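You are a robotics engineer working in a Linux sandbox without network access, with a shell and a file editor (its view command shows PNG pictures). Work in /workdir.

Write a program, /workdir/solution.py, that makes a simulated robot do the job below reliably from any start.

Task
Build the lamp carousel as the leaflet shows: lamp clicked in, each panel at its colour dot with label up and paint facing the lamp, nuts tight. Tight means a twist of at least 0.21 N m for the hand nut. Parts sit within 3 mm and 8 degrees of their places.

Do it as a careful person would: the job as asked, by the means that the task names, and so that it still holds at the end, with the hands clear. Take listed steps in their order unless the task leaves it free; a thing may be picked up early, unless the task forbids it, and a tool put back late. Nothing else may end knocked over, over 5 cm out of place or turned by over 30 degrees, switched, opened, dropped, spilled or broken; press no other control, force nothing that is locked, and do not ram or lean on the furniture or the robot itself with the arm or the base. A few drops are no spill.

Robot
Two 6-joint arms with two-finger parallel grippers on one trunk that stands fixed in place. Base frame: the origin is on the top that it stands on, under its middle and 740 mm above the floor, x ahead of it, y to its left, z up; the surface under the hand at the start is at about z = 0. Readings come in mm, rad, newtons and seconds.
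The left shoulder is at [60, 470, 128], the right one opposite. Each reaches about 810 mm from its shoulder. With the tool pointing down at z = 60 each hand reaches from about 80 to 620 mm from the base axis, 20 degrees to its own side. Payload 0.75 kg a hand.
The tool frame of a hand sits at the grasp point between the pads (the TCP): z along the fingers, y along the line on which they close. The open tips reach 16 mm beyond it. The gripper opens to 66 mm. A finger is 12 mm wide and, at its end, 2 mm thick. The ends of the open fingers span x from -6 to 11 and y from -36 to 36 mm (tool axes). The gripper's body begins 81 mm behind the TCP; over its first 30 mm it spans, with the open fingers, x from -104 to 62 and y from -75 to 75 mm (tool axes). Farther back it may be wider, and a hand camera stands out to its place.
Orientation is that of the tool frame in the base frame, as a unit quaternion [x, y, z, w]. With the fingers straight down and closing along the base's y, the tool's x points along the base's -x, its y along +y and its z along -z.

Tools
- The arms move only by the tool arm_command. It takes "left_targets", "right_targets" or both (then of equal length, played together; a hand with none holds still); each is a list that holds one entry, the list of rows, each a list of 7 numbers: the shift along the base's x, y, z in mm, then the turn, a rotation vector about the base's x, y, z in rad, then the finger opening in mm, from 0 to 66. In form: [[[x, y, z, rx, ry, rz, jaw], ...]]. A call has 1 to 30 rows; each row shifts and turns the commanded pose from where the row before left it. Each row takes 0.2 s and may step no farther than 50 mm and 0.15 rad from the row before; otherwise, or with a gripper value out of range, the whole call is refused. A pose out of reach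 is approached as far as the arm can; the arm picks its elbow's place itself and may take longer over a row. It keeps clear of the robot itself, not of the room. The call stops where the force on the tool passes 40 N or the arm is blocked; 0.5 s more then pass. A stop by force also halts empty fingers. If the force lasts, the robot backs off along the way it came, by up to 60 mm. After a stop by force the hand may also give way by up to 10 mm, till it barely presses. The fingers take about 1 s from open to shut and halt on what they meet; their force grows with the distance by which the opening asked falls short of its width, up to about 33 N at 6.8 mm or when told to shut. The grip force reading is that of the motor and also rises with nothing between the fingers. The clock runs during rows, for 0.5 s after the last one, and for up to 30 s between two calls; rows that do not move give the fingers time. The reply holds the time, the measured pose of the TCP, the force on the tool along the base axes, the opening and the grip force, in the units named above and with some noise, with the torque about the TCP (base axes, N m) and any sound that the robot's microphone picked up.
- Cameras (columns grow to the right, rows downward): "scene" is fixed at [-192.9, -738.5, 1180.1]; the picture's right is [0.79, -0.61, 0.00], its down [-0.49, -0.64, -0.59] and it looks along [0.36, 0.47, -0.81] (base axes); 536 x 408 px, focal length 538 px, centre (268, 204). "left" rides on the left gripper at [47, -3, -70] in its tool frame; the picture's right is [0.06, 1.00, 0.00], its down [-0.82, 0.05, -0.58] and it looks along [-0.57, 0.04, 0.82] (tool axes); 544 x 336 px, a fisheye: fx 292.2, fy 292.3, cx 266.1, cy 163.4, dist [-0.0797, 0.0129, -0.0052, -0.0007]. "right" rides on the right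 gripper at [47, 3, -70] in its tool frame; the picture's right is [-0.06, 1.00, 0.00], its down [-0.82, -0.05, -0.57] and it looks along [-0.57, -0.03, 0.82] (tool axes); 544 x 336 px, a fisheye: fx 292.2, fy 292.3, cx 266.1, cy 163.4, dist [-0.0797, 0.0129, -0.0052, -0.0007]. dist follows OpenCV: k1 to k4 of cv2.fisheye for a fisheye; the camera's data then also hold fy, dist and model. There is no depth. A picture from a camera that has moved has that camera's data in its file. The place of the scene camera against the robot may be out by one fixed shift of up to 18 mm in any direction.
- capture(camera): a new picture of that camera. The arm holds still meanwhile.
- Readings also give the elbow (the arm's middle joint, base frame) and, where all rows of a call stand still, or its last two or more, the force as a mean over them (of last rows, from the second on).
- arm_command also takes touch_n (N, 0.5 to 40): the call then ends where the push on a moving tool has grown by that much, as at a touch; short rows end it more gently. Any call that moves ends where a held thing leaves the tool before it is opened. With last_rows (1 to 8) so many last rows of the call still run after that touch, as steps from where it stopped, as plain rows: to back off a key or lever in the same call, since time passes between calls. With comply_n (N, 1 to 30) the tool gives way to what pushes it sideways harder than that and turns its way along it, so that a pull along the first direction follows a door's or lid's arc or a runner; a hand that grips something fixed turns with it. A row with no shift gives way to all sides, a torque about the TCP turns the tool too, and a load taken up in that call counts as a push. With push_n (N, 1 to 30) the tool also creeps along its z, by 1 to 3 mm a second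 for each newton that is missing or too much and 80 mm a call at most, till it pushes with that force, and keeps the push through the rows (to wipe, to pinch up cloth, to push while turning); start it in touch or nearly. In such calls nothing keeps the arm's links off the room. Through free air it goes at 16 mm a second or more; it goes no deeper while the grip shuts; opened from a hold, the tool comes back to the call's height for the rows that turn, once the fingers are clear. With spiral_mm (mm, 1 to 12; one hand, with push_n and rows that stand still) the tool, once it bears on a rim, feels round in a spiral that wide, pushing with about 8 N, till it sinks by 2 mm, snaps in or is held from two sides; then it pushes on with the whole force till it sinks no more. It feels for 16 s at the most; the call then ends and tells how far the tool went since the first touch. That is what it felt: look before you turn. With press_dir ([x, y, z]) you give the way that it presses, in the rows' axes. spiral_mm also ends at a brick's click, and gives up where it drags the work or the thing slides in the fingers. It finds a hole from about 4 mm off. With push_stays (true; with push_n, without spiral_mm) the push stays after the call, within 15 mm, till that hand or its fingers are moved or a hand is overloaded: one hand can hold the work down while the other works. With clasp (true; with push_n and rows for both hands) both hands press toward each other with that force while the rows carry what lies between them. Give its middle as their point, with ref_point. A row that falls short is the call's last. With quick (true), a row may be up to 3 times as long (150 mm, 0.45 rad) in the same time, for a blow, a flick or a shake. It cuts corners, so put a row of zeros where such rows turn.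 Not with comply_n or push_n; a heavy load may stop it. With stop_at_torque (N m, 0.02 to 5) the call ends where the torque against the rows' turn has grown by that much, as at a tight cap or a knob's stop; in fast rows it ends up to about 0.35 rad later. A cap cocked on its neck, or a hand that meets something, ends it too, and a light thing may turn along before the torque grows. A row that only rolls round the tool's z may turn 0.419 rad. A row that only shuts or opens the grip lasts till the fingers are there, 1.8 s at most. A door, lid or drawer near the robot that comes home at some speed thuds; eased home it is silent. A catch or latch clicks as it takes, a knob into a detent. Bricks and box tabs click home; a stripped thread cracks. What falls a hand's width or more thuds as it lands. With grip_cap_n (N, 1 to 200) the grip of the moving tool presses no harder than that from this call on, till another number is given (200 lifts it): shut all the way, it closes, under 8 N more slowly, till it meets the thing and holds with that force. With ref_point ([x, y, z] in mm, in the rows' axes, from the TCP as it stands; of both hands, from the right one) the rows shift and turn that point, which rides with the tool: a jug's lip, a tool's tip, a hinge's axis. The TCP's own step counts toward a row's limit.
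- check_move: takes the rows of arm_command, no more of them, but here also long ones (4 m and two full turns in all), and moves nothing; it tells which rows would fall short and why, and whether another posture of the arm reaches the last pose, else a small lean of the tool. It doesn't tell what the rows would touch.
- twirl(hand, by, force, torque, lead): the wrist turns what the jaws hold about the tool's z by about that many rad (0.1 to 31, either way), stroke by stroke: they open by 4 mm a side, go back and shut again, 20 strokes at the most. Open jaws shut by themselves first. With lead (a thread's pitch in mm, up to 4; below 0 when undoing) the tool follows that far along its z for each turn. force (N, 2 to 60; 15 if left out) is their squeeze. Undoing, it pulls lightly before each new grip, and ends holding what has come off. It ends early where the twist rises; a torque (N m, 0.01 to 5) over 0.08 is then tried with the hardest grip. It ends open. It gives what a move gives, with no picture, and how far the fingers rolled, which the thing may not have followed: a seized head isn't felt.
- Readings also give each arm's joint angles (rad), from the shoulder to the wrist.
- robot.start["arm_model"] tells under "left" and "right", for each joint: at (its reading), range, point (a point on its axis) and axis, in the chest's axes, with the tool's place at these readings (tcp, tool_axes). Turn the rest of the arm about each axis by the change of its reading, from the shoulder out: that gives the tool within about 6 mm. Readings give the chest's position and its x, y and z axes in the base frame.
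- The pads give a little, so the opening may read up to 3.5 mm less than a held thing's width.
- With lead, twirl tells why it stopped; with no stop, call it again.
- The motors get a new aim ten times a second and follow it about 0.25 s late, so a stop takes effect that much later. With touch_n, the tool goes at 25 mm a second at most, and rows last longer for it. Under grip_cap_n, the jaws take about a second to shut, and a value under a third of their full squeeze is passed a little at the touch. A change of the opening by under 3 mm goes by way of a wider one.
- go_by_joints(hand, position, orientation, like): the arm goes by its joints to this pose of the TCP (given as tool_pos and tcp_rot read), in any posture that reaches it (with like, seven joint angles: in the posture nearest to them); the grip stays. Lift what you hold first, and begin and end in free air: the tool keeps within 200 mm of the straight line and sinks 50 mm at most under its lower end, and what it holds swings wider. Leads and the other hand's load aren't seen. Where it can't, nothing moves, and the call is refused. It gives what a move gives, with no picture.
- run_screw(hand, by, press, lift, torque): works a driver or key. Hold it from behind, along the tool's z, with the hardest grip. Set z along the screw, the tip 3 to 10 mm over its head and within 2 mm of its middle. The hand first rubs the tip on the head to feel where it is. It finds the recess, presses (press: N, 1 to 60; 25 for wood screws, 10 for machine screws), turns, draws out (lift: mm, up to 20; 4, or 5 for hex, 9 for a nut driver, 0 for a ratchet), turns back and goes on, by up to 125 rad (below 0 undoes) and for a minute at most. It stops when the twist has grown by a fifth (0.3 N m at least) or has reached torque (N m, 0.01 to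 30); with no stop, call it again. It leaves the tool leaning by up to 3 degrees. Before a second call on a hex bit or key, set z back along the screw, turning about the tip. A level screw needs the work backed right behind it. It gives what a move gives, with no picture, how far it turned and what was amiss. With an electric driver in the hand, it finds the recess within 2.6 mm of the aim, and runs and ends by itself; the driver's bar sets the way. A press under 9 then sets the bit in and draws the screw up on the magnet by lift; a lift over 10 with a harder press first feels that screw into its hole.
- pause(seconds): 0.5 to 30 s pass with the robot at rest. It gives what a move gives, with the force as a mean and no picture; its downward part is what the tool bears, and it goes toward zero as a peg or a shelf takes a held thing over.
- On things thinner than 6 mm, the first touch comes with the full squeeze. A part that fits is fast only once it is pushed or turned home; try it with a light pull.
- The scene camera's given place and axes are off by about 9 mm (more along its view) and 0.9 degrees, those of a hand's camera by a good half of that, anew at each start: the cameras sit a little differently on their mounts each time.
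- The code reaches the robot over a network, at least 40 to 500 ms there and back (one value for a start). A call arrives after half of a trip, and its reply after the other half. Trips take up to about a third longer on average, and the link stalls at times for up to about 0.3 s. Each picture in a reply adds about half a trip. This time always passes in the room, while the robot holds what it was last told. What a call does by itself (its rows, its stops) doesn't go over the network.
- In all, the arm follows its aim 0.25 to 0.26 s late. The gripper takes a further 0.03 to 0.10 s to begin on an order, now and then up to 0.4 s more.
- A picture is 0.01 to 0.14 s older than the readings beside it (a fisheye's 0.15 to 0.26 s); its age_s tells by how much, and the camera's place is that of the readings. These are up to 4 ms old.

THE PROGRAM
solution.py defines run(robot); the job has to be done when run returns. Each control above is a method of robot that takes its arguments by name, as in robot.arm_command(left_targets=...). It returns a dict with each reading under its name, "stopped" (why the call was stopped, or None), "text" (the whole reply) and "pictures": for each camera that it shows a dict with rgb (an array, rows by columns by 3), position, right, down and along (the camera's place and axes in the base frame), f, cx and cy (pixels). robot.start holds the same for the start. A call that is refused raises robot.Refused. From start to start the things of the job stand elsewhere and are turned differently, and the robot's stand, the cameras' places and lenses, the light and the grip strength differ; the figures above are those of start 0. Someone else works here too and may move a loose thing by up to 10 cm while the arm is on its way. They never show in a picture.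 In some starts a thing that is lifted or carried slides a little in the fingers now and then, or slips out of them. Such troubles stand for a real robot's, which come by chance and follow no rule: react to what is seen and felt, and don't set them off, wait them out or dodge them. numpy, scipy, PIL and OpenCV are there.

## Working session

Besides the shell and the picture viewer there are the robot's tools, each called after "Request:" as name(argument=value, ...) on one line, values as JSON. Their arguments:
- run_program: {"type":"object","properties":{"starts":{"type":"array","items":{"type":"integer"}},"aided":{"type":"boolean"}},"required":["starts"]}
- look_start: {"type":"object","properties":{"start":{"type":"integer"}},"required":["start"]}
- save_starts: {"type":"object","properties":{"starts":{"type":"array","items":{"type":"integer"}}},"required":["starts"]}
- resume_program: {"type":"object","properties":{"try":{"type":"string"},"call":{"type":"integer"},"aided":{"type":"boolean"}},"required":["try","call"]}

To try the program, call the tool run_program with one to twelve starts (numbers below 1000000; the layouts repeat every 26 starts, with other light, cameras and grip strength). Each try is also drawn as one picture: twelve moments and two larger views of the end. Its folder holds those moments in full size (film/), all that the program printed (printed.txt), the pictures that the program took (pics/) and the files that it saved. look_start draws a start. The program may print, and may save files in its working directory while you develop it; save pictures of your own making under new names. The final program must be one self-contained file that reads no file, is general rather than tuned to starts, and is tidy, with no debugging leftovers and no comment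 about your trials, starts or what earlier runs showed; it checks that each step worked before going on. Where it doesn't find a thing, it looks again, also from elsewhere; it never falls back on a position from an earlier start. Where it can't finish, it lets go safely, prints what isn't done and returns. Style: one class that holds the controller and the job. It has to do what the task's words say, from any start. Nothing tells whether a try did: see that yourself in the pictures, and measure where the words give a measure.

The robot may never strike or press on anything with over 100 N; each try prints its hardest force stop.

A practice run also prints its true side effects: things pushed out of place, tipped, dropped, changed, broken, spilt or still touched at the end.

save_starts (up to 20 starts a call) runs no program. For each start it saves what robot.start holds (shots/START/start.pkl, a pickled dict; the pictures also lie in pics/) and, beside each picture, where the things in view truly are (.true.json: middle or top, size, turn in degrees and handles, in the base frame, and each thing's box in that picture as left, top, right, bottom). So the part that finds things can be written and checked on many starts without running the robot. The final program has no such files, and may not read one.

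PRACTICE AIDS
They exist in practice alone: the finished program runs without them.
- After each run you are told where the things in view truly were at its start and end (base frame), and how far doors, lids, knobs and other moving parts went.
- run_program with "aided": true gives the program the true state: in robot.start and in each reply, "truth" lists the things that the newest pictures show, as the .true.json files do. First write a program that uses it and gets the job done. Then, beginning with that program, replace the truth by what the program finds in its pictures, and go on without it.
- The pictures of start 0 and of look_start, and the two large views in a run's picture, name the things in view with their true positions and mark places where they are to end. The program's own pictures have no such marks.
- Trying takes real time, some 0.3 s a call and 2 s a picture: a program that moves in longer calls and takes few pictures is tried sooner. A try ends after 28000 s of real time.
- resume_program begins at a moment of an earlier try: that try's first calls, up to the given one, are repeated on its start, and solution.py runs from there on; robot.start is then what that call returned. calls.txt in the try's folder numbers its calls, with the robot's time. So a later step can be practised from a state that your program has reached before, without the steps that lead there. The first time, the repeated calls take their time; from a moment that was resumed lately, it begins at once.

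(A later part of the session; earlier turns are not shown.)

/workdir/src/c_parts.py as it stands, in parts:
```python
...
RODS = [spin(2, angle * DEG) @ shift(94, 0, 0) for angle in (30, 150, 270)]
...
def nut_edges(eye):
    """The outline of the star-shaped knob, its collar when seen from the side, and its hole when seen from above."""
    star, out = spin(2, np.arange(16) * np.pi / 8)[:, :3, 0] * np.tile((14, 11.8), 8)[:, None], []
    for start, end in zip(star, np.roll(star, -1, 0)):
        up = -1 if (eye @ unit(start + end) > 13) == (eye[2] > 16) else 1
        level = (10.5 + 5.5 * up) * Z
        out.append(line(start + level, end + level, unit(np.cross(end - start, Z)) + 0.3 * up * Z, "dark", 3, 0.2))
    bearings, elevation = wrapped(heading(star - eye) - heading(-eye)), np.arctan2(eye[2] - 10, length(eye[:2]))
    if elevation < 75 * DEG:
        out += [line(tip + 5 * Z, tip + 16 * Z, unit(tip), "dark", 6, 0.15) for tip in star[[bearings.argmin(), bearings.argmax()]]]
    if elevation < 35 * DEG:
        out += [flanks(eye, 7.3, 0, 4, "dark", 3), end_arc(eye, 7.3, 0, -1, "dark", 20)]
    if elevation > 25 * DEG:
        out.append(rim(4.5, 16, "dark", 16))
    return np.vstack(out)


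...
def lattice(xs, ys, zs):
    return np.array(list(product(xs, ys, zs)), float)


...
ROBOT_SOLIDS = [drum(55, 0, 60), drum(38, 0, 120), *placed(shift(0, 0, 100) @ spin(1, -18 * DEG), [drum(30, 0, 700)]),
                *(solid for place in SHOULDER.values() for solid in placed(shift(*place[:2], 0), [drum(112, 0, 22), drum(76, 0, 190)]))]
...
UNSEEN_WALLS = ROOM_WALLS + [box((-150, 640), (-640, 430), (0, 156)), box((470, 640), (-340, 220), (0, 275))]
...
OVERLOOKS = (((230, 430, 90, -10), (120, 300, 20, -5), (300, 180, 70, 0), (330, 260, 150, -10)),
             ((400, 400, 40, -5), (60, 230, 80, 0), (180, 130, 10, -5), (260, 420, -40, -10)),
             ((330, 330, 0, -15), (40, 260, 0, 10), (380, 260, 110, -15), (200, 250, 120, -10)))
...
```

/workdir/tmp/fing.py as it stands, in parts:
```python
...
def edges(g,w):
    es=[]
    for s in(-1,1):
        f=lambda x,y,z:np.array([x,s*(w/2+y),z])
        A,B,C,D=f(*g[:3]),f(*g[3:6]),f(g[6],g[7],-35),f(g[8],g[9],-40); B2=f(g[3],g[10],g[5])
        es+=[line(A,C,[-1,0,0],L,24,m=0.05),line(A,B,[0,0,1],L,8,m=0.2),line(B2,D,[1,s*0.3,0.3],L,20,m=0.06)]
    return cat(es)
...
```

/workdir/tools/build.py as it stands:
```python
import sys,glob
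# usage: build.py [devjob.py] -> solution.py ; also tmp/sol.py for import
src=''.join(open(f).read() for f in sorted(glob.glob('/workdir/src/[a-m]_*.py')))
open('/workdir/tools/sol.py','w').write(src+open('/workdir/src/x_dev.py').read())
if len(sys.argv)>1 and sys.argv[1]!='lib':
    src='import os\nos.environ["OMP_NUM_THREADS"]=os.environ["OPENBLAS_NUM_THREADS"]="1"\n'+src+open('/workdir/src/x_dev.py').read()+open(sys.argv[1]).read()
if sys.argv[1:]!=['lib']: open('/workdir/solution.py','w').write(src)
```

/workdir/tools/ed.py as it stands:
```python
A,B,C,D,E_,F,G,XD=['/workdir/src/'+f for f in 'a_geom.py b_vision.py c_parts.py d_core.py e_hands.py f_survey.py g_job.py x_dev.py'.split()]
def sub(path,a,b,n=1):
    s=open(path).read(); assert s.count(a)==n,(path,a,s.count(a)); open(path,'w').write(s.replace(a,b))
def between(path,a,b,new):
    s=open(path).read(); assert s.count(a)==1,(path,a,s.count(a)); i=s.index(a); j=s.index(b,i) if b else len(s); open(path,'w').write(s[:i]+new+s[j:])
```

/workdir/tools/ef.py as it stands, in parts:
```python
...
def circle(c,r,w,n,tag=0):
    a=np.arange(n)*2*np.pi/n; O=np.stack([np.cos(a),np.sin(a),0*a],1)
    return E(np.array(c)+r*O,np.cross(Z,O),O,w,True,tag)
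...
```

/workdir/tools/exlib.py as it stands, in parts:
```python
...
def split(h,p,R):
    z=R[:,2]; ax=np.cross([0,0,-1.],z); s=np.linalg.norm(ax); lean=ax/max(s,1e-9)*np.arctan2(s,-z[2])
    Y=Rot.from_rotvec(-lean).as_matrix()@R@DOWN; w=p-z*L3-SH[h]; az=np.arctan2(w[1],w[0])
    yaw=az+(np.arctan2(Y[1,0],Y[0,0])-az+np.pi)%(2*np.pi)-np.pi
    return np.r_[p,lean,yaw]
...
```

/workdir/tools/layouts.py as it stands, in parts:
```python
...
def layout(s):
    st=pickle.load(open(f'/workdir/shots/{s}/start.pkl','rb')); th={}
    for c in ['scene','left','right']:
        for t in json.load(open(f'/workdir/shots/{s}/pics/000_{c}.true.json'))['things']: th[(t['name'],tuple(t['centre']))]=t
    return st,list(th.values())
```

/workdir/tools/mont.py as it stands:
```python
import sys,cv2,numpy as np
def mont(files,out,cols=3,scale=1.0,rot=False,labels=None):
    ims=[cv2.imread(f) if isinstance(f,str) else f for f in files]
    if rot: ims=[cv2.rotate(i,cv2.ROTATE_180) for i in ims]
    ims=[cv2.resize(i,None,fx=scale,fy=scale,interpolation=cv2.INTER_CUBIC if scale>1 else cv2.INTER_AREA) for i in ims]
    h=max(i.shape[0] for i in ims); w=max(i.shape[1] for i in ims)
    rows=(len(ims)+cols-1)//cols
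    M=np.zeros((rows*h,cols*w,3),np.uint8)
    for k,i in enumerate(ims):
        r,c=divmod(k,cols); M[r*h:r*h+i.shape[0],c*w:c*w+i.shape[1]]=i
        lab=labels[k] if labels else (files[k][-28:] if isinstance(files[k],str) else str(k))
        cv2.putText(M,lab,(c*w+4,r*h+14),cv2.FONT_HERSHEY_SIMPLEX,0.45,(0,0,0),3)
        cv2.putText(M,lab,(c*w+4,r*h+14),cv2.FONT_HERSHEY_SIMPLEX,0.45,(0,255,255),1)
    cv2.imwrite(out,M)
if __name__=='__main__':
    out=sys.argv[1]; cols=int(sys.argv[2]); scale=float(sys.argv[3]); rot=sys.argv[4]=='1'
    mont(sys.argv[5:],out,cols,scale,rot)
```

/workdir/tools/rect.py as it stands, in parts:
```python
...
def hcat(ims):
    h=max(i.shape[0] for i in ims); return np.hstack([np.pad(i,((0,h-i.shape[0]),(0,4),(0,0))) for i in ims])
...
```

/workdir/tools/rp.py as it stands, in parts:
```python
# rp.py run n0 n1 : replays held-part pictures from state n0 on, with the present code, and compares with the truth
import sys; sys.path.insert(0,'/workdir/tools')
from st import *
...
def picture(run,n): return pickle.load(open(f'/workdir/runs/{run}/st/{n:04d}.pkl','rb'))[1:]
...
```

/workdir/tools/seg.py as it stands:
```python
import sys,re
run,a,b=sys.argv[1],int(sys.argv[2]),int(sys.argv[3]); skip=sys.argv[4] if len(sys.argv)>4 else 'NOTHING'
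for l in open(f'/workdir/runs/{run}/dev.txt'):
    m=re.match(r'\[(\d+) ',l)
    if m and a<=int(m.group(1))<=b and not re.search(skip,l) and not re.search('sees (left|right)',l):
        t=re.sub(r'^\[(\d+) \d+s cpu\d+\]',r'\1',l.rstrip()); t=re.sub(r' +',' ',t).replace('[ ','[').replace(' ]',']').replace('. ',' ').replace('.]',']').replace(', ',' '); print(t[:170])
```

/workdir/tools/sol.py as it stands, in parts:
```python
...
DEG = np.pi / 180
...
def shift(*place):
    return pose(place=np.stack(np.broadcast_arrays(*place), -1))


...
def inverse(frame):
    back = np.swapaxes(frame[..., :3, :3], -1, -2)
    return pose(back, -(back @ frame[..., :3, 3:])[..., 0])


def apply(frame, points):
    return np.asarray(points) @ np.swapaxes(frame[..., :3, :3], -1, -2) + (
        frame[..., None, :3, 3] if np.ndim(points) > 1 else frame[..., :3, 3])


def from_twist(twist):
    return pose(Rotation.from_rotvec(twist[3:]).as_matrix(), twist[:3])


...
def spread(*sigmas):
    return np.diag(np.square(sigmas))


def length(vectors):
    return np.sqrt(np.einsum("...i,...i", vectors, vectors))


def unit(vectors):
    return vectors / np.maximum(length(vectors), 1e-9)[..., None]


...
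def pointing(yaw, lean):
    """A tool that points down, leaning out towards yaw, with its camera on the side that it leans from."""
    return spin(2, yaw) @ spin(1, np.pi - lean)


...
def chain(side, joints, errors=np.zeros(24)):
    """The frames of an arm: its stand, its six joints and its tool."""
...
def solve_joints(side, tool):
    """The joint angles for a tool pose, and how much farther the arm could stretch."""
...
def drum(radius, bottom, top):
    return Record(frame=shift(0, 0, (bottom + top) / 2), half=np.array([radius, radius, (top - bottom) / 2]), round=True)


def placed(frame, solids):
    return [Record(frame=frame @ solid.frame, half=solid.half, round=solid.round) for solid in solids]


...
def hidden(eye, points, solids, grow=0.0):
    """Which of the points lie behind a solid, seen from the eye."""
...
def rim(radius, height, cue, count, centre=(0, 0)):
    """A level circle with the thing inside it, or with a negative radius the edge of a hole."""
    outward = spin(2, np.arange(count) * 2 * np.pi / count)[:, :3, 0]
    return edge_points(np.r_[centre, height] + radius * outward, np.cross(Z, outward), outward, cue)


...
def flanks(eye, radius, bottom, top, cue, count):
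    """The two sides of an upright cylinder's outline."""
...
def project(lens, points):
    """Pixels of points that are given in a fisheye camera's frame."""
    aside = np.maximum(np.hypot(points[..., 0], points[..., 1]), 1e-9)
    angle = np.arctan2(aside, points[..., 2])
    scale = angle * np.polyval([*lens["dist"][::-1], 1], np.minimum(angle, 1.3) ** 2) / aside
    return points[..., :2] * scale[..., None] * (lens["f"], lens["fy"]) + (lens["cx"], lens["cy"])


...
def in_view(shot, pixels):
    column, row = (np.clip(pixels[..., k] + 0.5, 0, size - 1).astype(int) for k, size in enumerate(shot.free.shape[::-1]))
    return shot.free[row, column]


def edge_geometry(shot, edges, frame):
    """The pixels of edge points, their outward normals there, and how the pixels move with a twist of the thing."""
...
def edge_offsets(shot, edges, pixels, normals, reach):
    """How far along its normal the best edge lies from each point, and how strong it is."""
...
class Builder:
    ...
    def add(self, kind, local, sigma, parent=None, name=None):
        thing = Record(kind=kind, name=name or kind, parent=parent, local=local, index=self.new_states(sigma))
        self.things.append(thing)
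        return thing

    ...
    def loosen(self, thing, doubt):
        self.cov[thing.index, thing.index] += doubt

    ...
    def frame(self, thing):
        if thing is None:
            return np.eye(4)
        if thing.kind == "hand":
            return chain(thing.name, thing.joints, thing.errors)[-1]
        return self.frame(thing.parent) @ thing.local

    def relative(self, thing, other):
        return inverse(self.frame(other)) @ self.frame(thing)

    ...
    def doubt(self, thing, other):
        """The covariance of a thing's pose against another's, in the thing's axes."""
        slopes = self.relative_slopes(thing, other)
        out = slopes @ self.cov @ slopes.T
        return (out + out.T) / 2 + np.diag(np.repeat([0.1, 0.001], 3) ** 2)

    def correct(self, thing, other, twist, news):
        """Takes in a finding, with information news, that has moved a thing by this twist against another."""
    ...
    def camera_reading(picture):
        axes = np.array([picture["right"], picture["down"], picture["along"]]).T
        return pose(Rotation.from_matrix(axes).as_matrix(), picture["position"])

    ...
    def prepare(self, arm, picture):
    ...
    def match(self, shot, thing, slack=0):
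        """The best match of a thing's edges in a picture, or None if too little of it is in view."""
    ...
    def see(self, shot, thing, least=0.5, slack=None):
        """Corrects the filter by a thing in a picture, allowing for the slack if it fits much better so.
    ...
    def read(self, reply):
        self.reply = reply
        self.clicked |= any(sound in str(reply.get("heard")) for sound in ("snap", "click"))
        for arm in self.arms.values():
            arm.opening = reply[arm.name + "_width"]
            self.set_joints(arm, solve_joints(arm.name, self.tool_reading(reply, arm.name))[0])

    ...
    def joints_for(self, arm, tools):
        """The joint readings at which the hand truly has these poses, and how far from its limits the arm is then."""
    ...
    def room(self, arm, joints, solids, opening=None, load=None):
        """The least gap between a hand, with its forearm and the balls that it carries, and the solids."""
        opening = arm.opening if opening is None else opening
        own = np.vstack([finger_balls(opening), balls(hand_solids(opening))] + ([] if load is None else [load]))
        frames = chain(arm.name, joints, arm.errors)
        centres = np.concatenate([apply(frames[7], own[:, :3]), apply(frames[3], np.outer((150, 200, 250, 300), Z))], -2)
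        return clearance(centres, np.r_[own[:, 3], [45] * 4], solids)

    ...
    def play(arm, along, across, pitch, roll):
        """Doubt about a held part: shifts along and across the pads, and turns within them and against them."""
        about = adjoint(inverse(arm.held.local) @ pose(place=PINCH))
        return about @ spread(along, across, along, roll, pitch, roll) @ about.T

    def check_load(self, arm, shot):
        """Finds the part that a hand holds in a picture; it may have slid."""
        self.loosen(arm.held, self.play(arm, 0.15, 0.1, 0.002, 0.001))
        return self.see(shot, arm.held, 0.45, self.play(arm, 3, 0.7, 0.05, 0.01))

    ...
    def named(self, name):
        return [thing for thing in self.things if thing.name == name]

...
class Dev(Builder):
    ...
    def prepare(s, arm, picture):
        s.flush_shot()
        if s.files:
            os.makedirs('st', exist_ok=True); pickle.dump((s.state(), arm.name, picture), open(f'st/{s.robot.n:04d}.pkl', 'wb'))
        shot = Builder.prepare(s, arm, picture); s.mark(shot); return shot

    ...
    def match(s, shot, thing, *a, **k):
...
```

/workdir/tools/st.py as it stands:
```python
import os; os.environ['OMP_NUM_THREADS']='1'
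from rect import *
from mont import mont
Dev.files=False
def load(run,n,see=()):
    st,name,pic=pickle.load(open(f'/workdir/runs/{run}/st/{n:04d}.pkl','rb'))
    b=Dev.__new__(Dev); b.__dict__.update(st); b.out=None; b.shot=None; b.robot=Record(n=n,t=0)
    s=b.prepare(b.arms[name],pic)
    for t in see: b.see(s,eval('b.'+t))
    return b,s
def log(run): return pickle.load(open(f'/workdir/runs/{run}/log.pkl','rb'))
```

View /workdir/tmp/m.png

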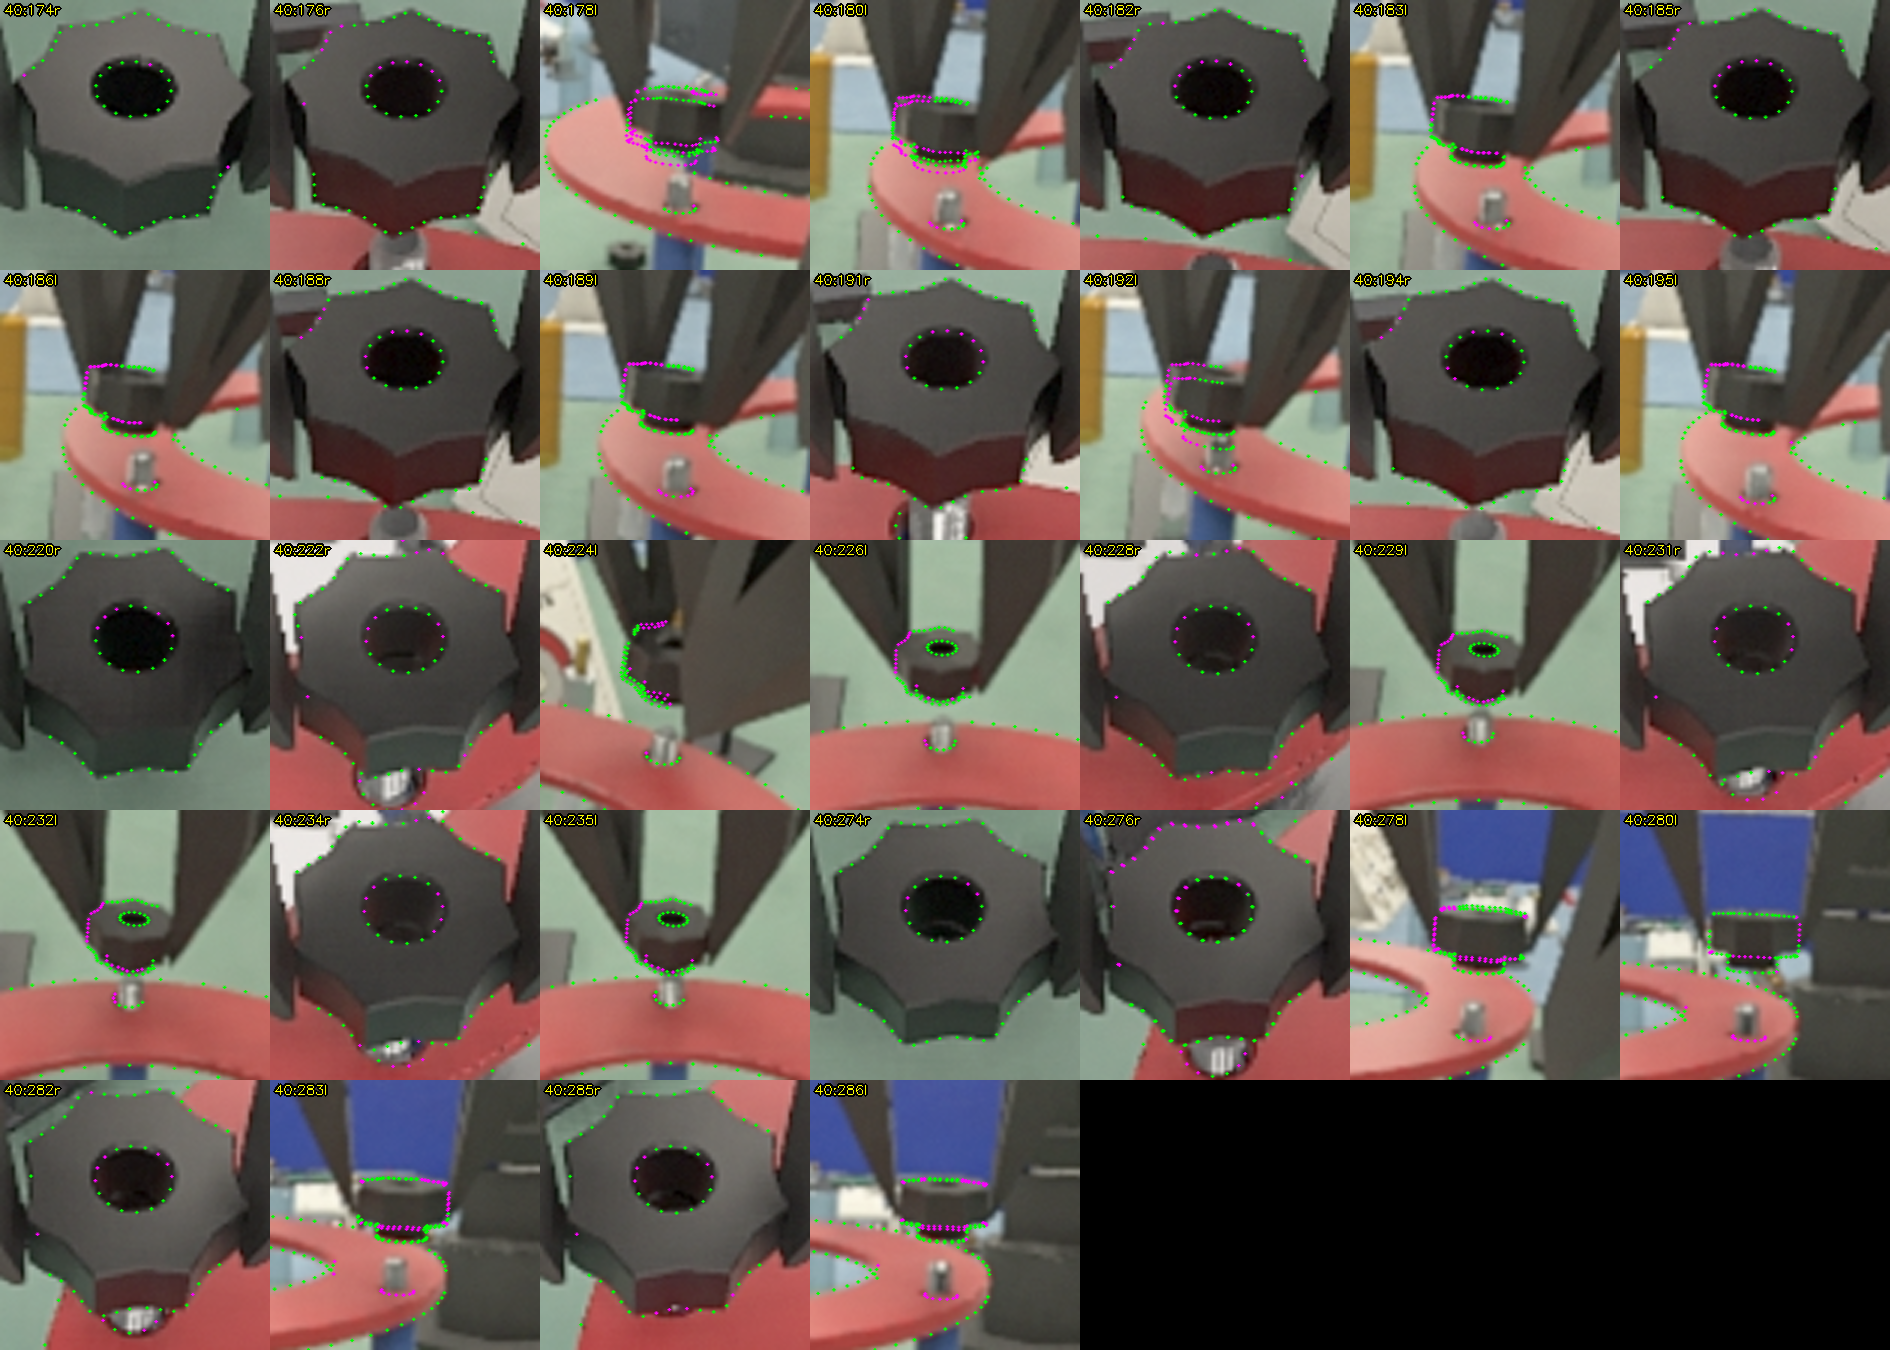

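```bash
cd /workdir; cat > tmp/cal.py <<'E'
import sys; sys.path.insert(0,'/workdir/tools')
from rp import *
import re
def seqs(run):
    T=open(f'/workdir/runs/{run}/dev.txt').read().split('\n'); out=[]
    caps=[n for n,name,k,r in log(run) if name=='capture']
    for l in T:
        if 'VARIANT' in l:
            n=int(l[1:].split()[0]); out.append([n,None])
        if '] ON' in l and out and out[-1][1] is None: out[-1][1]=int(l[1:].split()[0])
    return [o for o in out if o[1]]
for run in sys.argv[1:]:
  for n0,n1 in seqs(run):
    L=log(run); b,s=load(run,n0); arm=[a for a in b.arms.values() if a.held][0]; t=arm.held
    b.loosen(t,b.play(arm,4,0.3,0.02,0.01)+spread(0,0,0,0,0,0.1)); out=[]
    for n,name,k,r in L:
        if not n0<=n<=n1: continue
        if name!='capture': b.read(r); continue
        side,pic=picture(run,n); a=b.arms[side]; a.joints=solve_joints(side,b.camera_reading(pic)@inverse(a.mount))[0]; s=b.prepare(a,pic)
        for x in [b.base]+b.named('ring'): b.see(s,x,0.45)
        if a is arm:   # forget the depth before and after
            ray=unit(-b.relative(a.camera,t)[:3,3]); D=np.zeros((6,6)); D[:3,:3]=np.outer(ray,ray)
            f=b.match(s,t)
            if f is None: continue
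            # lateral-only fit
            fr=b.relative(t,a.camera); prior=b.doubt(t,a.camera); 
            g=b.match(s,t,D*100+spread(1,1,1,0,0,0.05)); 
            px,nr,sl=edge_geometry(s,g.edges,fr@from_twist(g.twist-np.r_[ray*(ray@g.twist[:3]),0,0,0])); off,st=edge_offsets(s,g.edges,px,nr,3)
            hole=length(g.edges[:,:2])<5; top=(g.edges[:,2]>15.5)&~hole; bot=g.edges[:,2]<5.5; m=lambda q:round(float(np.average(off[q],weights=st[q]+1e-6)),2) if q.any() else None
            last=f'own: depth {ray@g.twist[:3]:.1f} sg {np.sqrt(ray@prior[:3,:3]@ray):.1f} offs hole {m(hole)} top {m(top)} bottom {m(bot)}'
            news=g.news-g.news@np.outer(np.r_[ray,0,0,0],np.r_[ray,0,0,0])@g.news/(np.r_[ray,0,0,0]@g.news@np.r_[ray,0,0,0])
            b.correct(t,a.camera,np.linalg.solve(np.linalg.inv(prior)+news,news@g.twist),news)
        else:
            b.see(s,t,0.4); out.append(apply(t.local,8*Z).round(1)[[0,2]].tolist())
    print(run[-2:],n0,out[:2],out[-1],last,flush=True)
E
(python3 tmp/cal.py 020_start40 020_start41 020_start26 > tmp/f0.txt & python3 tmp/cal.py 020_start44 020_start29 020_start27 > tmp/f1.txt; wait); cat tmp/f0.txt tmp/f1.txt
```

```text
40 174 [[0.1, 11.8], [0.1, 11.8]] [0.3, 11.5] own: depth 2.7 sg 0.3 offs hole 0.41 top -0.77 bottom -0.41
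40 220 [[0.7, 10.9], [0.3, 11.7]] [0.3, 11.7] own: depth 3.2 sg 0.3 offs hole 0.91 top -0.79 bottom -0.54
40 274 [[-0.4, 14.2], [-0.6, 14.5]] [-0.3, 14.0] own: depth 2.6 sg 0.3 offs hole 0.71 top -0.35 bottom 0.25
41 244 [[-0.7, 13.1], [-0.7, 13.2]] [0.1, 13.2] own: depth 7.0 sg 0.5 offs hole 1.08 top -0.18 bottom 1.08
41 293 [[-0.9, 16.3], [-0.7, 16.0]] [-0.8, 16.2] own: depth -1.8 sg 0.3 offs hole 0.53 top 0.55 bottom -0.2
41 403 [[-1.4, 13.9], [-1.2, 13.4]] [-1.2, 13.4] own: depth 2.9 sg 0.5 offs hole 0.56 top -0.96 bottom 0.3
26 180 [[0.6, 13.1], [0.6, 13.0]] [0.8, 12.7] own: depth 4.3 sg 0.4 offs hole 0.73 top -1.19 bottom 0.21
26 248 [[0.8, 12.3], [0.4, 13.3]] [0.2, 13.3] own: depth 5.4 sg 0.3 offs hole 0.03 top -1.09 bottom 0.34
44 173 [[-0.4, 11.5], [-0.1, 10.5]] [-0.1, 10.5] own: depth 3.5 sg 3.8 offs hole -0.21 top -1.63 bottom -0.02
44 232 [[0.3, 12.6], [0.4, 12.6]] [0.4, 12.6] own: depth -2.8 sg 0.5 offs hole -1.35 top -0.11 bottom -1.08
44 330 [[0.3, 13.6], [0.4, 13.5]] [0.4, 13.5] own: depth 0.7 sg 0.4 offs hole 0.19 top -0.66 bottom -0.34
29 196 [[1.2, 12.7], [1.2, 12.6]] [1.3, 12.5] own: depth -0.1 sg 0.5 offs hole 0.52 top 0.18 bottom -0.13Traceback (most recent call last):
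  File "/workdir/tmp/cal.py", line 14, in <module>
    L=log(run); b,s=load(run,n0); arm=[a for a in b.arms.values() if a.held][0]; t=arm.held
                    ~~~~^^^^^^^^
  File "/workdir/tools/st.py", line 6, in load
    st,name,pic=pickle.load(open(f'/workdir/runs/{run}/st/{n:04d}.pkl','rb'))
                            ~~~~^^^^^^^^^^^^^^^^^^^^^^^^^^^^^^^^^^^^^^^^^^^^
FileNotFoundError: [Errno 2] No such file or directory: '/workdir/runs/020_start29/st/0258.pkl'
```

```bash
cd /workdir; cat > tmp/e.py <<'E'
from ed import *
sub(C,'''    if elevation > 25 * DEG:
        out.append(rim(4.5, 16, "dark", 16))
''','')
sub(C,'''"""The outline of the star-shaped knob, its collar when seen from the side, and its hole when seen from above."""''','''"""The outline of the star-shaped knob, and of its collar when seen from the side."""''')
E
PYTHONPATH=tools python3 tmp/e.py; python3 tools/build.py lib
cat > tmp/cal.py <<'E'
import sys; sys.path.insert(0,'/workdir/tools')
from rp import *
import os
def seqs(run):
    T=open(f'/workdir/runs/{run}/dev.txt').read().split('\n'); out=[]
    for l in T:
        if 'VARIANT' in l:
            n=int(l[1:].split()[0]); out.append([n,None])
        if '] ON' in l and out and out[-1][1] is None: out[-1][1]=int(l[1:].split()[0])
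    return [o for o in out if o[1] and os.path.exists(f'/workdir/runs/{run}/st/{o[0]:04d}.pkl')]
for run in sys.argv[1:]:
  for n0,n1 in seqs(run):
    L=log(run); b,s=load(run,n0); arm=[a for a in b.arms.values() if a.held][0]; t=arm.held
    b.loosen(t,b.play(arm,2,0.3,0.02,0.01)+spread(0,0,0,0,0,0.1)); out=[]; res=[]
    for n,name,k,r in L:
        if not n0<=n<=n1: continue
        if name!='capture': b.read(r); continue
        side,pic=picture(run,n); a=b.arms[side]; a.joints=solve_joints(side,b.camera_reading(pic)@inverse(a.mount))[0]; s=b.prepare(a,pic)
        for x in [b.base]+b.named('ring'): b.see(s,x,0.45)
        b.check_load(arm,s); out.append(apply(t.local,8*Z).round(1)[[0,2]].tolist())
        if a is not arm:
            rod=min(RODS,key=lambda q:length(q[:2,3]-b.relative(t,b.base)[:2,3])); fr=b.relative(b.base,a.camera)@rod; eye=inverse(fr)[:3,3]
            e=flanks(eye,4,144,151,'dull',8); px,nr,sl=edge_geometry(s,e,fr); off,st=edge_offsets(s,e,px,nr,3); sc=length(eye-148*Z)/292
            l,r_=(np.average(off[q],weights=st[q]+1e-6)*sc for q in (slice(0,8),slice(8,16))); res.append((round((l-r_)/2,1),round(4+(l+r_)/2,1)))
    print(run[-2:],n0,out[0],out[2],out[-1],'rod off',[float(x[0]) for x in res],'r',np.median([x[1] for x in res]),flush=True)
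E
(python3 tmp/cal.py 020_start40 020_start41 020_start26 > tmp/f0.txt & python3 tmp/cal.py 020_start44 020_start29 020_start27 > tmp/f1.txt; wait); cat tmp/f0.txt tmp/f1.txt
```

```text
40 174 [0.3, 11.9] [0.3, 11.9] [0.5, 11.5] rod off [-0.9, -1.2, -1.1, -1.3, -1.1, -1.3, -1.3] r 3.9
40 220 [0.3, 11.9] [0.9, 11.0] [0.4, 11.9] rod off [-0.0, -0.5, -0.4, -0.3, 0.1] r 4.2
40 274 [0.5, 12.8] [-0.5, 14.4] [-0.3, 14.0] rod off [0.5, 0.9, 0.8, 0.7] r 3.7
41 244 [-0.4, 12.8] [-0.5, 13.1] [-0.6, 13.1] rod off [1.2, 0.4, -0.5, 0.1] r 4.2
41 293 [0.4, 13.8] [-0.2, 15.0] [0.1, 14.5] rod off [0.9, 1.0, 0.9, 0.6] r 3.3499999999999996
41 403 [-0.8, 13.1] [-1.3, 13.9] [-1.1, 13.5] rod off [0.7, 0.5] r 2.75
26 180 [0.7, 13.4] [0.7, 13.5] [0.9, 12.9] rod off [-0.6, -0.9, -0.9, -0.9] r 3.9
26 248 [0.4, 13.0] [0.8, 12.3] [0.3, 13.3] rod off [0.9, 0.7, 0.8, 0.9] r 3.5
44 173 [-0.7, 12.4] [-0.9, 12.6] [-1.0, 12.7] rod off [-0.1, 0.4] r 2.65
44 232 [0.2, 12.9] [0.5, 12.5] [0.4, 12.6] rod off [-0.7, -1.6] r 3.95
44 330 [0.7, 13.0] [0.5, 13.5] [0.4, 13.5] rod off [0.2, 0.1] r 4.0
29 196 [1.3, 12.4] [1.2, 12.6] [1.2, 12.6] rod off [1.1, 1.2, 1.1] r 4.0
29 297 [-1.4, 13.0] [-1.7, 13.6] [-1.4, 13.1] rod off [-1.0, 0.1, 0.3, 0.2] r 2.9
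27 233 [-2.1, 9.3] [-2.6, 10.0] [-3.8, 11.7] rod off [1.1, 1.2, 1.0, 1.2, -0.5, -0.1, 0.6, 0.5, 0.4, 0.4, -0.0] r 3.8
27 425 [0.7, 12.9] [0.9, 12.6] [0.7, 13.0] rod off [-1.0, -1.1, -1.1] r 3.9
```

```bash
cd /workdir; cat > tmp/t.py <<'E'
import pickle,glob,numpy as np
out={}
for f in glob.glob('runs/0[12]*/log.pkl'):
    try: L=pickle.load(open(f,'rb'))
    except Exception: continue
    for e in L:
        r=e[-1]
        if not isinstance(r,dict) or 'truth' not in r: continue
        tr=r['truth']; tr=tr['things'] if isinstance(tr,dict) else tr
        B=[t for t in tr if t['name']=='carousel base']
        if not B: continue
        B=B[0]
        for t in tr:
            d=np.subtract(t['centre'],B['centre'])[:2]; rr=np.hypot(*d); a=(np.degrees(np.arctan2(d[1],d[0]))-B['yaw']-90)
            k=None
            if t['name']=='hand nut' and 151<t['centre'][2]<158.5 and t['tilt']<1 and rr<110: k='nut';a%=120
            if t['name']=='spacer tube' and 76<t['centre'][2]<78 and rr<110: k='spacer';a%=120
            if 'panel' in t['name'] and 75<t['centre'][2]<77.5 and rr<100: k='panel'; a=(a+30)%60-30
            if k: out.setdefault(k,{}).setdefault((f,tuple(np.round(np.array(t['centre'][:2])/20))),set()).add((round(rr,1),round(a,1)))
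for k,v in out.items():
    m=np.array([np.mean(list(s),0) for s in v.values()]); print(k,len(m),m.mean(0).round(2),m.std(0).round(2)); 
    if k=='nut': print(m.round(1).tolist())
E
python3 tmp/t.py
```

```text
panel 18 [78.1   0.33] [1.  0.4]
spacer 54 [93.01 30.  ] [0.5  0.41]
nut 6 [93.01 30.08] [0.23 0.41]
[[93.2, 29.9], [92.8, 29.8], [93.2, 30.7], [92.8, 30.1], [92.7, 29.5], [93.3, 30.5]]
```

```bash
cd /workdir; python3 tools/seg.py 020_start40 320 337 "TRUE|GRIP|STROKE"; grep "spot\|again\|MISHAP" runs/020_start26/dev.txt | grep -v "spot base" | cut -c1-150
```

```text
321 l sees base n247 sh0.73 sur0.1 [-0 0 0] [0 0 -0] sg [0.5 0.5 0.4] [0.1 0.1 0.1]
322 jaw r 38.0 -> 37.8 0.0
325 slide r [1.8 0.7 -1.2] miss [-1.2 -1.7 1.6]
326 slide r [1.2 1.7 -1.6] miss [0.8 2 1.9]
327 jaw r 0.0 -> 26.8 15.4
330 jaw r 38.0 -> 37.7 0.0
333 slide r [-2.5 -3.6 -2.3] miss [0.3 0.4 3.9]
334 slide r [-0.3 -0.4 -3.9] miss [0.3 0.7 3.7]
335 jaw r 0.0 -> 26.9 15.1
[22 58s cpu7] spot leaflet 0.82 [386. -74.   0.] 0
[22 58s cpu7] spot ring 0.91 [314. 326.  14.] 0
[22 58s cpu8] spot ring stand 0.78 [314. 325.   0.] 33
[22 58s cpu9] spot panel rack 0.83 [ 50. 250.   0.] 33
[22 58s cpu11] spot lamp rack 0.73 [ 266. -270.    0.] 9
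[22 58s cpu12] spot wide tube 0.82 [346. -94.   0.] 0
[22 58s cpu12] spot narrow tube 0.81 [ 186. -350.    0.] 0
[22 58s cpu13] spot lid 0.94 [ 174. -242.    0.] 0
[22 58s cpu14] spot nut 0.94 [  58. -254.    0.] 0
[22 58s cpu14] spot nut 0.78 [ -46. -334.    0.] 0
[22 58s cpu15] spot nut 0.71 [  54. -262.    0.] 0
[221 563s cpu60] MISHAP the nut isn't where it was
[239 613s cpu64] again base [True, True, True, True, True, True, True, True]
[239 613s cpu64] again panel rack [True, True, None, True, True, True, None, True]
[239 613s cpu65] again lamp rack [None, None, True, None, True, True, True, True]
[239 613s cpu65] again wide tube [True, None, True, None, True, True, True, True]
[239 613s cpu65] again narrow tube [None, None, None, None, True, True, None, None]
[239 613s cpu66] again lid [None, None, None, None, True, True, None, True]
[239 613s cpu66] again nut [None, None, None, None, True, None, None, None]
[239 613s cpu66] again nut [None, False, None, None, None, False, None, None]
[239 613s cpu66] spot nut 0.74 [ -50. -326.    0.] 0
[369 992s cpu82] MISHAP the nut isn't where it was
[387 1043s cpu85] again base [True, True, True, True, True, True, True, True]
[387 1043s cpu86] again panel rack [True, True, None, True, True, True, None, True]
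[387 1043s cpu87] again lamp rack [None, None, True, None, True, True, True, True]
[387 1043s cpu87] again wide tube [True, None, True, None, True, True, True, True]
[387 1043s cpu88] again narrow tube [None, None, None, None, True, True, None, True]
[387 1043s cpu88] again lid [None, None, None, None, True, True, None, True]
[387 1043s cpu88] again nut [None, None, None, None, False, None, None, None]
[387 1043s cpu89] spot nut 0.72 [258. 394.   0.] 0
[390 1054s cpu90] MISHAP the nut isn't where it was
[408 1103s cpu93] again base [True, True, True, True, True, True, True, True]
[408 1103s cpu94] again panel rack [True, True, None, True, True, True, None, True]
[408 1103s cpu94] again lamp rack [None, None, None, None, True, True, True, True]
[408 1103s cpu95] again wide tube [True, None, True, None, True, True, True, True]
[408 1103s cpu95] again narrow tube [None, None, None, None, True, True, None, True]
[408 1103s cpu96] again lid [None, None, None, None, True, True, None, True]
[408 1103s cpu96] again nut [False, False, None, False, None, None, None, None]
[408 1103s cpu97] spot nut 0.74 [262. 390.   0.] 0
[411 1114s cpu99] MISHAP the nut isn't where it was
[429 1163s cpu101] again base [True, True, True, True, True, True, True, True]
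[429 1163s cpu102] again panel rack [True, True, None, True, True, True, None, True]
[429 1163s cpu102] again lamp rack [None, None, None, None, True, True, True, True]
[429 1163s cpu102] again wide tube [True, None, True, True, True, True, True, True]
[429 1163s cpu102] again narrow tube [None, None, None, None, True, True, None, None]
[429 1163s cpu103] again lid [None, None, None, None, True, True, None, True]
[429 1163s cpu103] again nut [False, False, None, False, None, None, None, None]
[429 1163s cpu103] spot nut 0.75 [262. 390.   0.] 0
[447 1210s cpu106] again nut [False, False, None, False, None, None, None, None, None, None, False, False, None, True, None, None]
[447 1210s cpu107] spot nut 0.72 [262. 390.   0.] 0
[447 1210s cpu109] MISHAP no grip brings the nut to its place
[465 1262s cpu112] again base [True, True, True, True, True, True, True, True]
[465 1262s cpu113] again panel rack [True, True, None, True, True, True, None, True]
[465 1262s cpu113] again lamp rack [None, None, None, None, True, True, True, True]
[465 1262s cpu113] again wide tube [True, None, True, True, True, True, True, True]
[465 1262s cpu114] again narrow tube [None, None, None, None, True, True, None, None]
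[465 1262s cpu114] again lid [None, None, None, None, True, True, None, True]
[465 1262s cpu115] again nut [False, False, None, False, None, None, None, None]
[465 1262s cpu115] spot nut 0.77 [262. 390.   0.] 0
[483 1311s cpu118] again nut [False, False, None, False, None, None, None, None, None, None, False, False, None, True, None, None]
[483 1311s cpu118] spot nut 0.73 [262. 390.   0.] 0
[486 1319s cpu121] MISHAP the nut isn't where it was
[504 1368s cpu124] again base [True, True, True, True, True, True, True, True]
[504 1368s cpu124] again panel rack [True, True, None, True, True, True, None, True]
[504 1368s cpu124] again lamp rack [None, None, None, None, True, True, True, True]
[504 1368s cpu125] again wide tube [True, None, True, None, True, True, True, True]
[504 1368s cpu125] again narrow tube [None, None, None, None, True, True, None, True]
[504 1368s cpu126] again lid [None, None, None, None, True, True, None, True]
[504 1368s cpu126] again nut [False, False, None, False, None, None, None, None]
[504 1368s cpu126] spot nut 0.77 [262. 390.   0.] 0
[507 1378s cpu128] MISHAP the nut isn't where it was
[525 1427s cpu131] again base [True, True, True, True, True, True, True, True]
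[525 1427s cpu132] again panel rack [True, True, None, True, True, True, None, True]
[525 1427s cpu132] again lamp rack [None, None, None, None, True, True, True, True]
[525 1427s cpu132] again wide tube [True, None, True, None, True, True, True, True]
[525 1427s cpu133] again narrow tube [None, None, None, None, True, True, None, None]
[525 1427s cpu133] again lid [None, None, None, None, True, True, None, True]
[525 1427s cpu134] again nut [False, False, None, False, None, None, None, None]
[525 1427s cpu134] spot nut 0.82 [262. 390.   0.] 0
[528 1438s cpu136] MISHAP the nut isn't where it was
[546 1487s cpu139] again base [True, True, True, True, True, True, True, True]
[546 1487s cpu139] again panel rack [True, True, None, True, True, True, None, True]
[546 1487s cpu139] again lamp rack [None, None, None, None, True, True, True, True]
[546 1487s cpu140] again wide tube [True, None, True, None, True, True, True, True]
[546 1487s cpu140] again narrow tube [None, None, None, None, True, True, None, None]
[546 1487s cpu140] again lid [None, None, None, None, True, True, None, True]
[546 1487s cpu141] again nut [False, False, None, False, None, None, None, None]
[546 1487s cpu141] spot nut 0.83 [262. 390.   0.] 0
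[549 1496s cpu143] MISHAP the nut isn't where it was
```

```bash
cd /workdir; cat tools/layouts.py | head -30; python3 - <<'E'
import sys; sys.path.insert(0,'tools')
from layouts import layout
for k in range(26):
    st,tr=layout(k)
    print(k,[(int(t['centre'][0]),int(t['centre'][1])) for t in tr if t['name']=='hand nut'],{t['name'][:4]:(int(t['centre'][0]),int(t['centre'][1])) for t in tr if t['name'] in('filter lid','narrow filter tube','wide filter tube')})
E
```

```text
from st import *
import json
def layout(s):
    st=pickle.load(open(f'/workdir/shots/{s}/start.pkl','rb')); th={}
    for c in ['scene','left','right']:
        for t in json.load(open(f'/workdir/shots/{s}/pics/000_{c}.true.json'))['things']: th[(t['name'],tuple(t['centre']))]=t
    return st,list(th.values())
0 [(-44, -100)] {'narr': (191, -347), 'wide': (349, -95), 'filt': (183, -244)}
1 [(80, -122)] {'narr': (263, -201), 'wide': (251, -349), 'filt': (487, -387)}
2 [(163, -186)] {'narr': (336, -173), 'wide': (407, -88), 'filt': (279, -283)}
3 [(103, -131), (66, -242)] {'narr': (423, -118), 'wide': (306, -277), 'filt': (225, -426)}
4 [(251, -166)] {'narr': (503, -396), 'wide': (19, -104), 'filt': (264, -417)}
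5 [(120, -131)] {'narr': (281, -237), 'wide': (38, -105), 'filt': (441, -241)}
6 [(159, -114)] {'narr': (395, -88), 'wide': (225, -281), 'filt': (397, -224)}
7 [(293, -255)] {'narr': (221, -192), 'wide': (413, -41), 'filt': (462, -350)}
8 [(126, -199)] {'narr': (452, 55), 'wide': (55, -111), 'filt': (442, -104)}
9 [(233, -197)] {'narr': (409, 115), 'wide': (375, -427), 'filt': (86, -262)}
10 [(257, -155)] {'narr': (458, -107), 'wide': (278, -231), 'filt': (297, -370)}
11 [(167, -172)] {'narr': (410, -396), 'wide': (65, -229), 'filt': (301, -424)}
12 [(201, -196)] {'narr': (194, -384), 'wide': (428, -340), 'filt': (447, -57)}
13 [(82, -77)] {'narr': (273, -315), 'wide': (446, -17), 'filt': (318, -388)}
14 [(102, -166)] {'narr': (258, -503), 'wide': (470, -444), 'filt': (179, -299)}
15 [(258, -234)] {'narr': (221, -449), 'wide': (248, -379), 'filt': (444, -342)}
16 [(157, -129)] {'narr': (161, -5), 'wide': (61, -286), 'filt': (390, -418)}
17 [(280, -193)] {'narr': (147, -71), 'wide': (31, -197), 'filt': (165, -222)}
18 [(94, -187)] {'narr': (259, -168), 'wide': (140, -353), 'filt': (442, -331)}
19 [(260, -181)] {'narr': (484, -446), 'wide': (95, -324), 'filt': (331, -194)}
20 [(207, -188)] {'narr': (-6, -270), 'wide': (267, -292), 'filt': (133, -74)}
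21 [(86, -54)] {'narr': (439, -84), 'wide': (232, -297), 'filt': (361, -439)}
22 [(206, -226), (-21, -327)] {'narr': (385, -186), 'wide': (183, -403), 'filt': (395, -339)}
23 [(226, -177)] {'narr': (444, -347), 'wide': (453, -97), 'filt': (86, -190)}
24 [(116, -246)] {'narr': (231, -534), 'wide': (445, -229), 'filt': (444, -339)}
25 [(163, -43)] {'narr': (83, 60), 'wide': (171, -191), 'filt': (384, -132)}
```

```bash
cd /workdir; cat > tmp/cov.py <<'E'
import sys; sys.path.insert(0,'/workdir/tools')
from st import *
Dev.quiet=True
b,s=load('020_start26',3) if False else load('020_start26',int(sorted(os.listdir('/workdir/runs/020_start26/st'))[9][:4]))
xs,ys=np.arange(-120,621,10),np.arange(-630,491,10); P=lattice(xs,ys,[8]); ims=[]; tot=0
def cover(views):
    c=np.zeros(len(P))
    for arm,side in ((b.left,1),(b.right,-1)):
        for x,y,yaw,lean in views:
            tool=shift(x,side*y,330)@pointing(-side*yaw*DEG,lean*DEG); cam=tool@arm.camera.local; j,m=b.joints_for(arm,tool)
            fr=chain(arm.name,j); own=placed(fr[3],[drum(48,-40,340)])
            ok=m>-3 and b.room(arm,j,ROBOT_SOLIDS+UNSEEN_WALLS)>6
            if not ok: print('bad',arm.name,x,y,yaw,lean,m,b.room(arm,j,ROBOT_SOLIDS+UNSEEN_WALLS)); continue
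            c+=in_view(arm.window,project(arm.window.lens,apply(inverse(cam),P)))&~hidden(cam[:3,3],P,ROBOT_SOLIDS+own)&(length(P-cam[:3,3])<620)
    return c.reshape(len(xs),len(ys))
if __name__=='__main__':
  for views in OVERLOOKS:
    tot=tot+cover(views); im=np.array([(0,0,0),(0,0,255),(0,200,255),(0,200,0),(255,200,0)],np.uint8)[np.minimum(tot,4).astype(int)][::-1,::-1]
    im=cv2.resize(im,None,fx=5,fy=5,interpolation=0)
    for x,y in [(-44,-100),(-46,-334),(0,0),(60,-470),(60,470),(457,87),(231,-534),(503,-396)]: cv2.circle(im,(int((ys[-1]-y)/2+2),int((xs[-1]-x)/2+2)),5,(255,255,255),-1)
    ims.append(im)
  cv2.imwrite('/workdir/tmp/m.png',hcat(ims))
E
python3 tmp/cov.py
```

```text
(no output)
```

View /workdir/tmp/m.png

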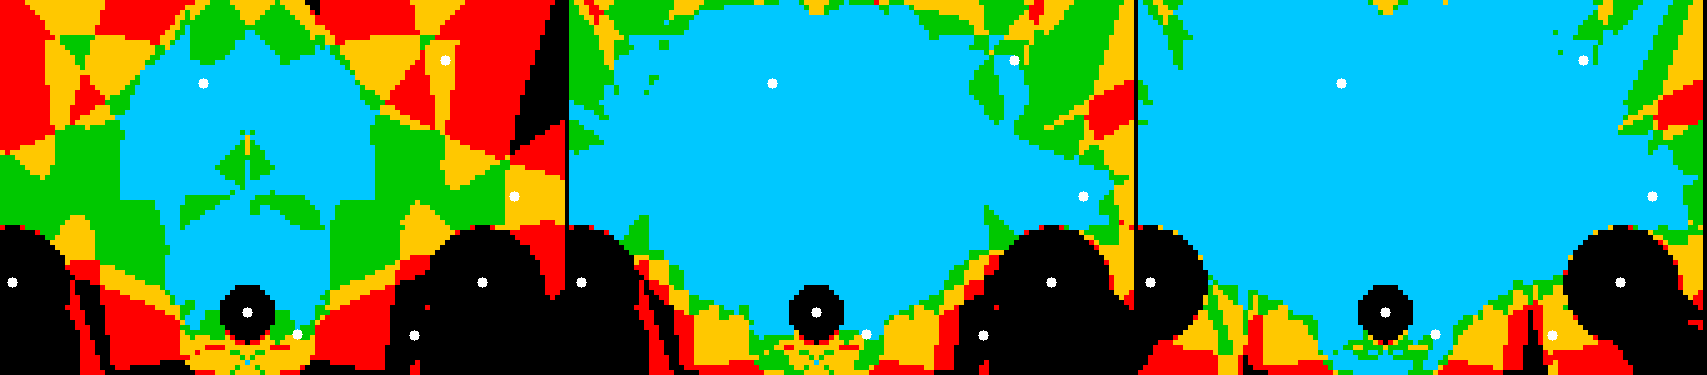

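```bash
cd /workdir; cat > tmp/t.py <<'E'
import sys; sys.path.insert(0,'/workdir/tools')
from st import *
Dev.quiet=True
ims=[]
for f in sorted(os.listdir('/workdir/runs/020_start26/st'))[:12]:
    b,s=load('020_start26',int(f[:4])); cam=b.frame(s.arm.camera)
    uv=project(s.lens,apply(inverse(cam),np.array([(-44,-100,8.),(-46,-334,8)])))
    im=np.ascontiguousarray(s.lens['rgb'][:,:,::-1]).copy()
    for p in uv: cv2.circle(im,tuple(p.round().astype(int)),22,(0,0,255),1)
    ims.append(cv2.rotate(im,cv2.ROTATE_180))
mont(ims[2:11],'/workdir/tmp/m.png',3)
E
python3 tmp/t.py
```

```text
(no output)
```

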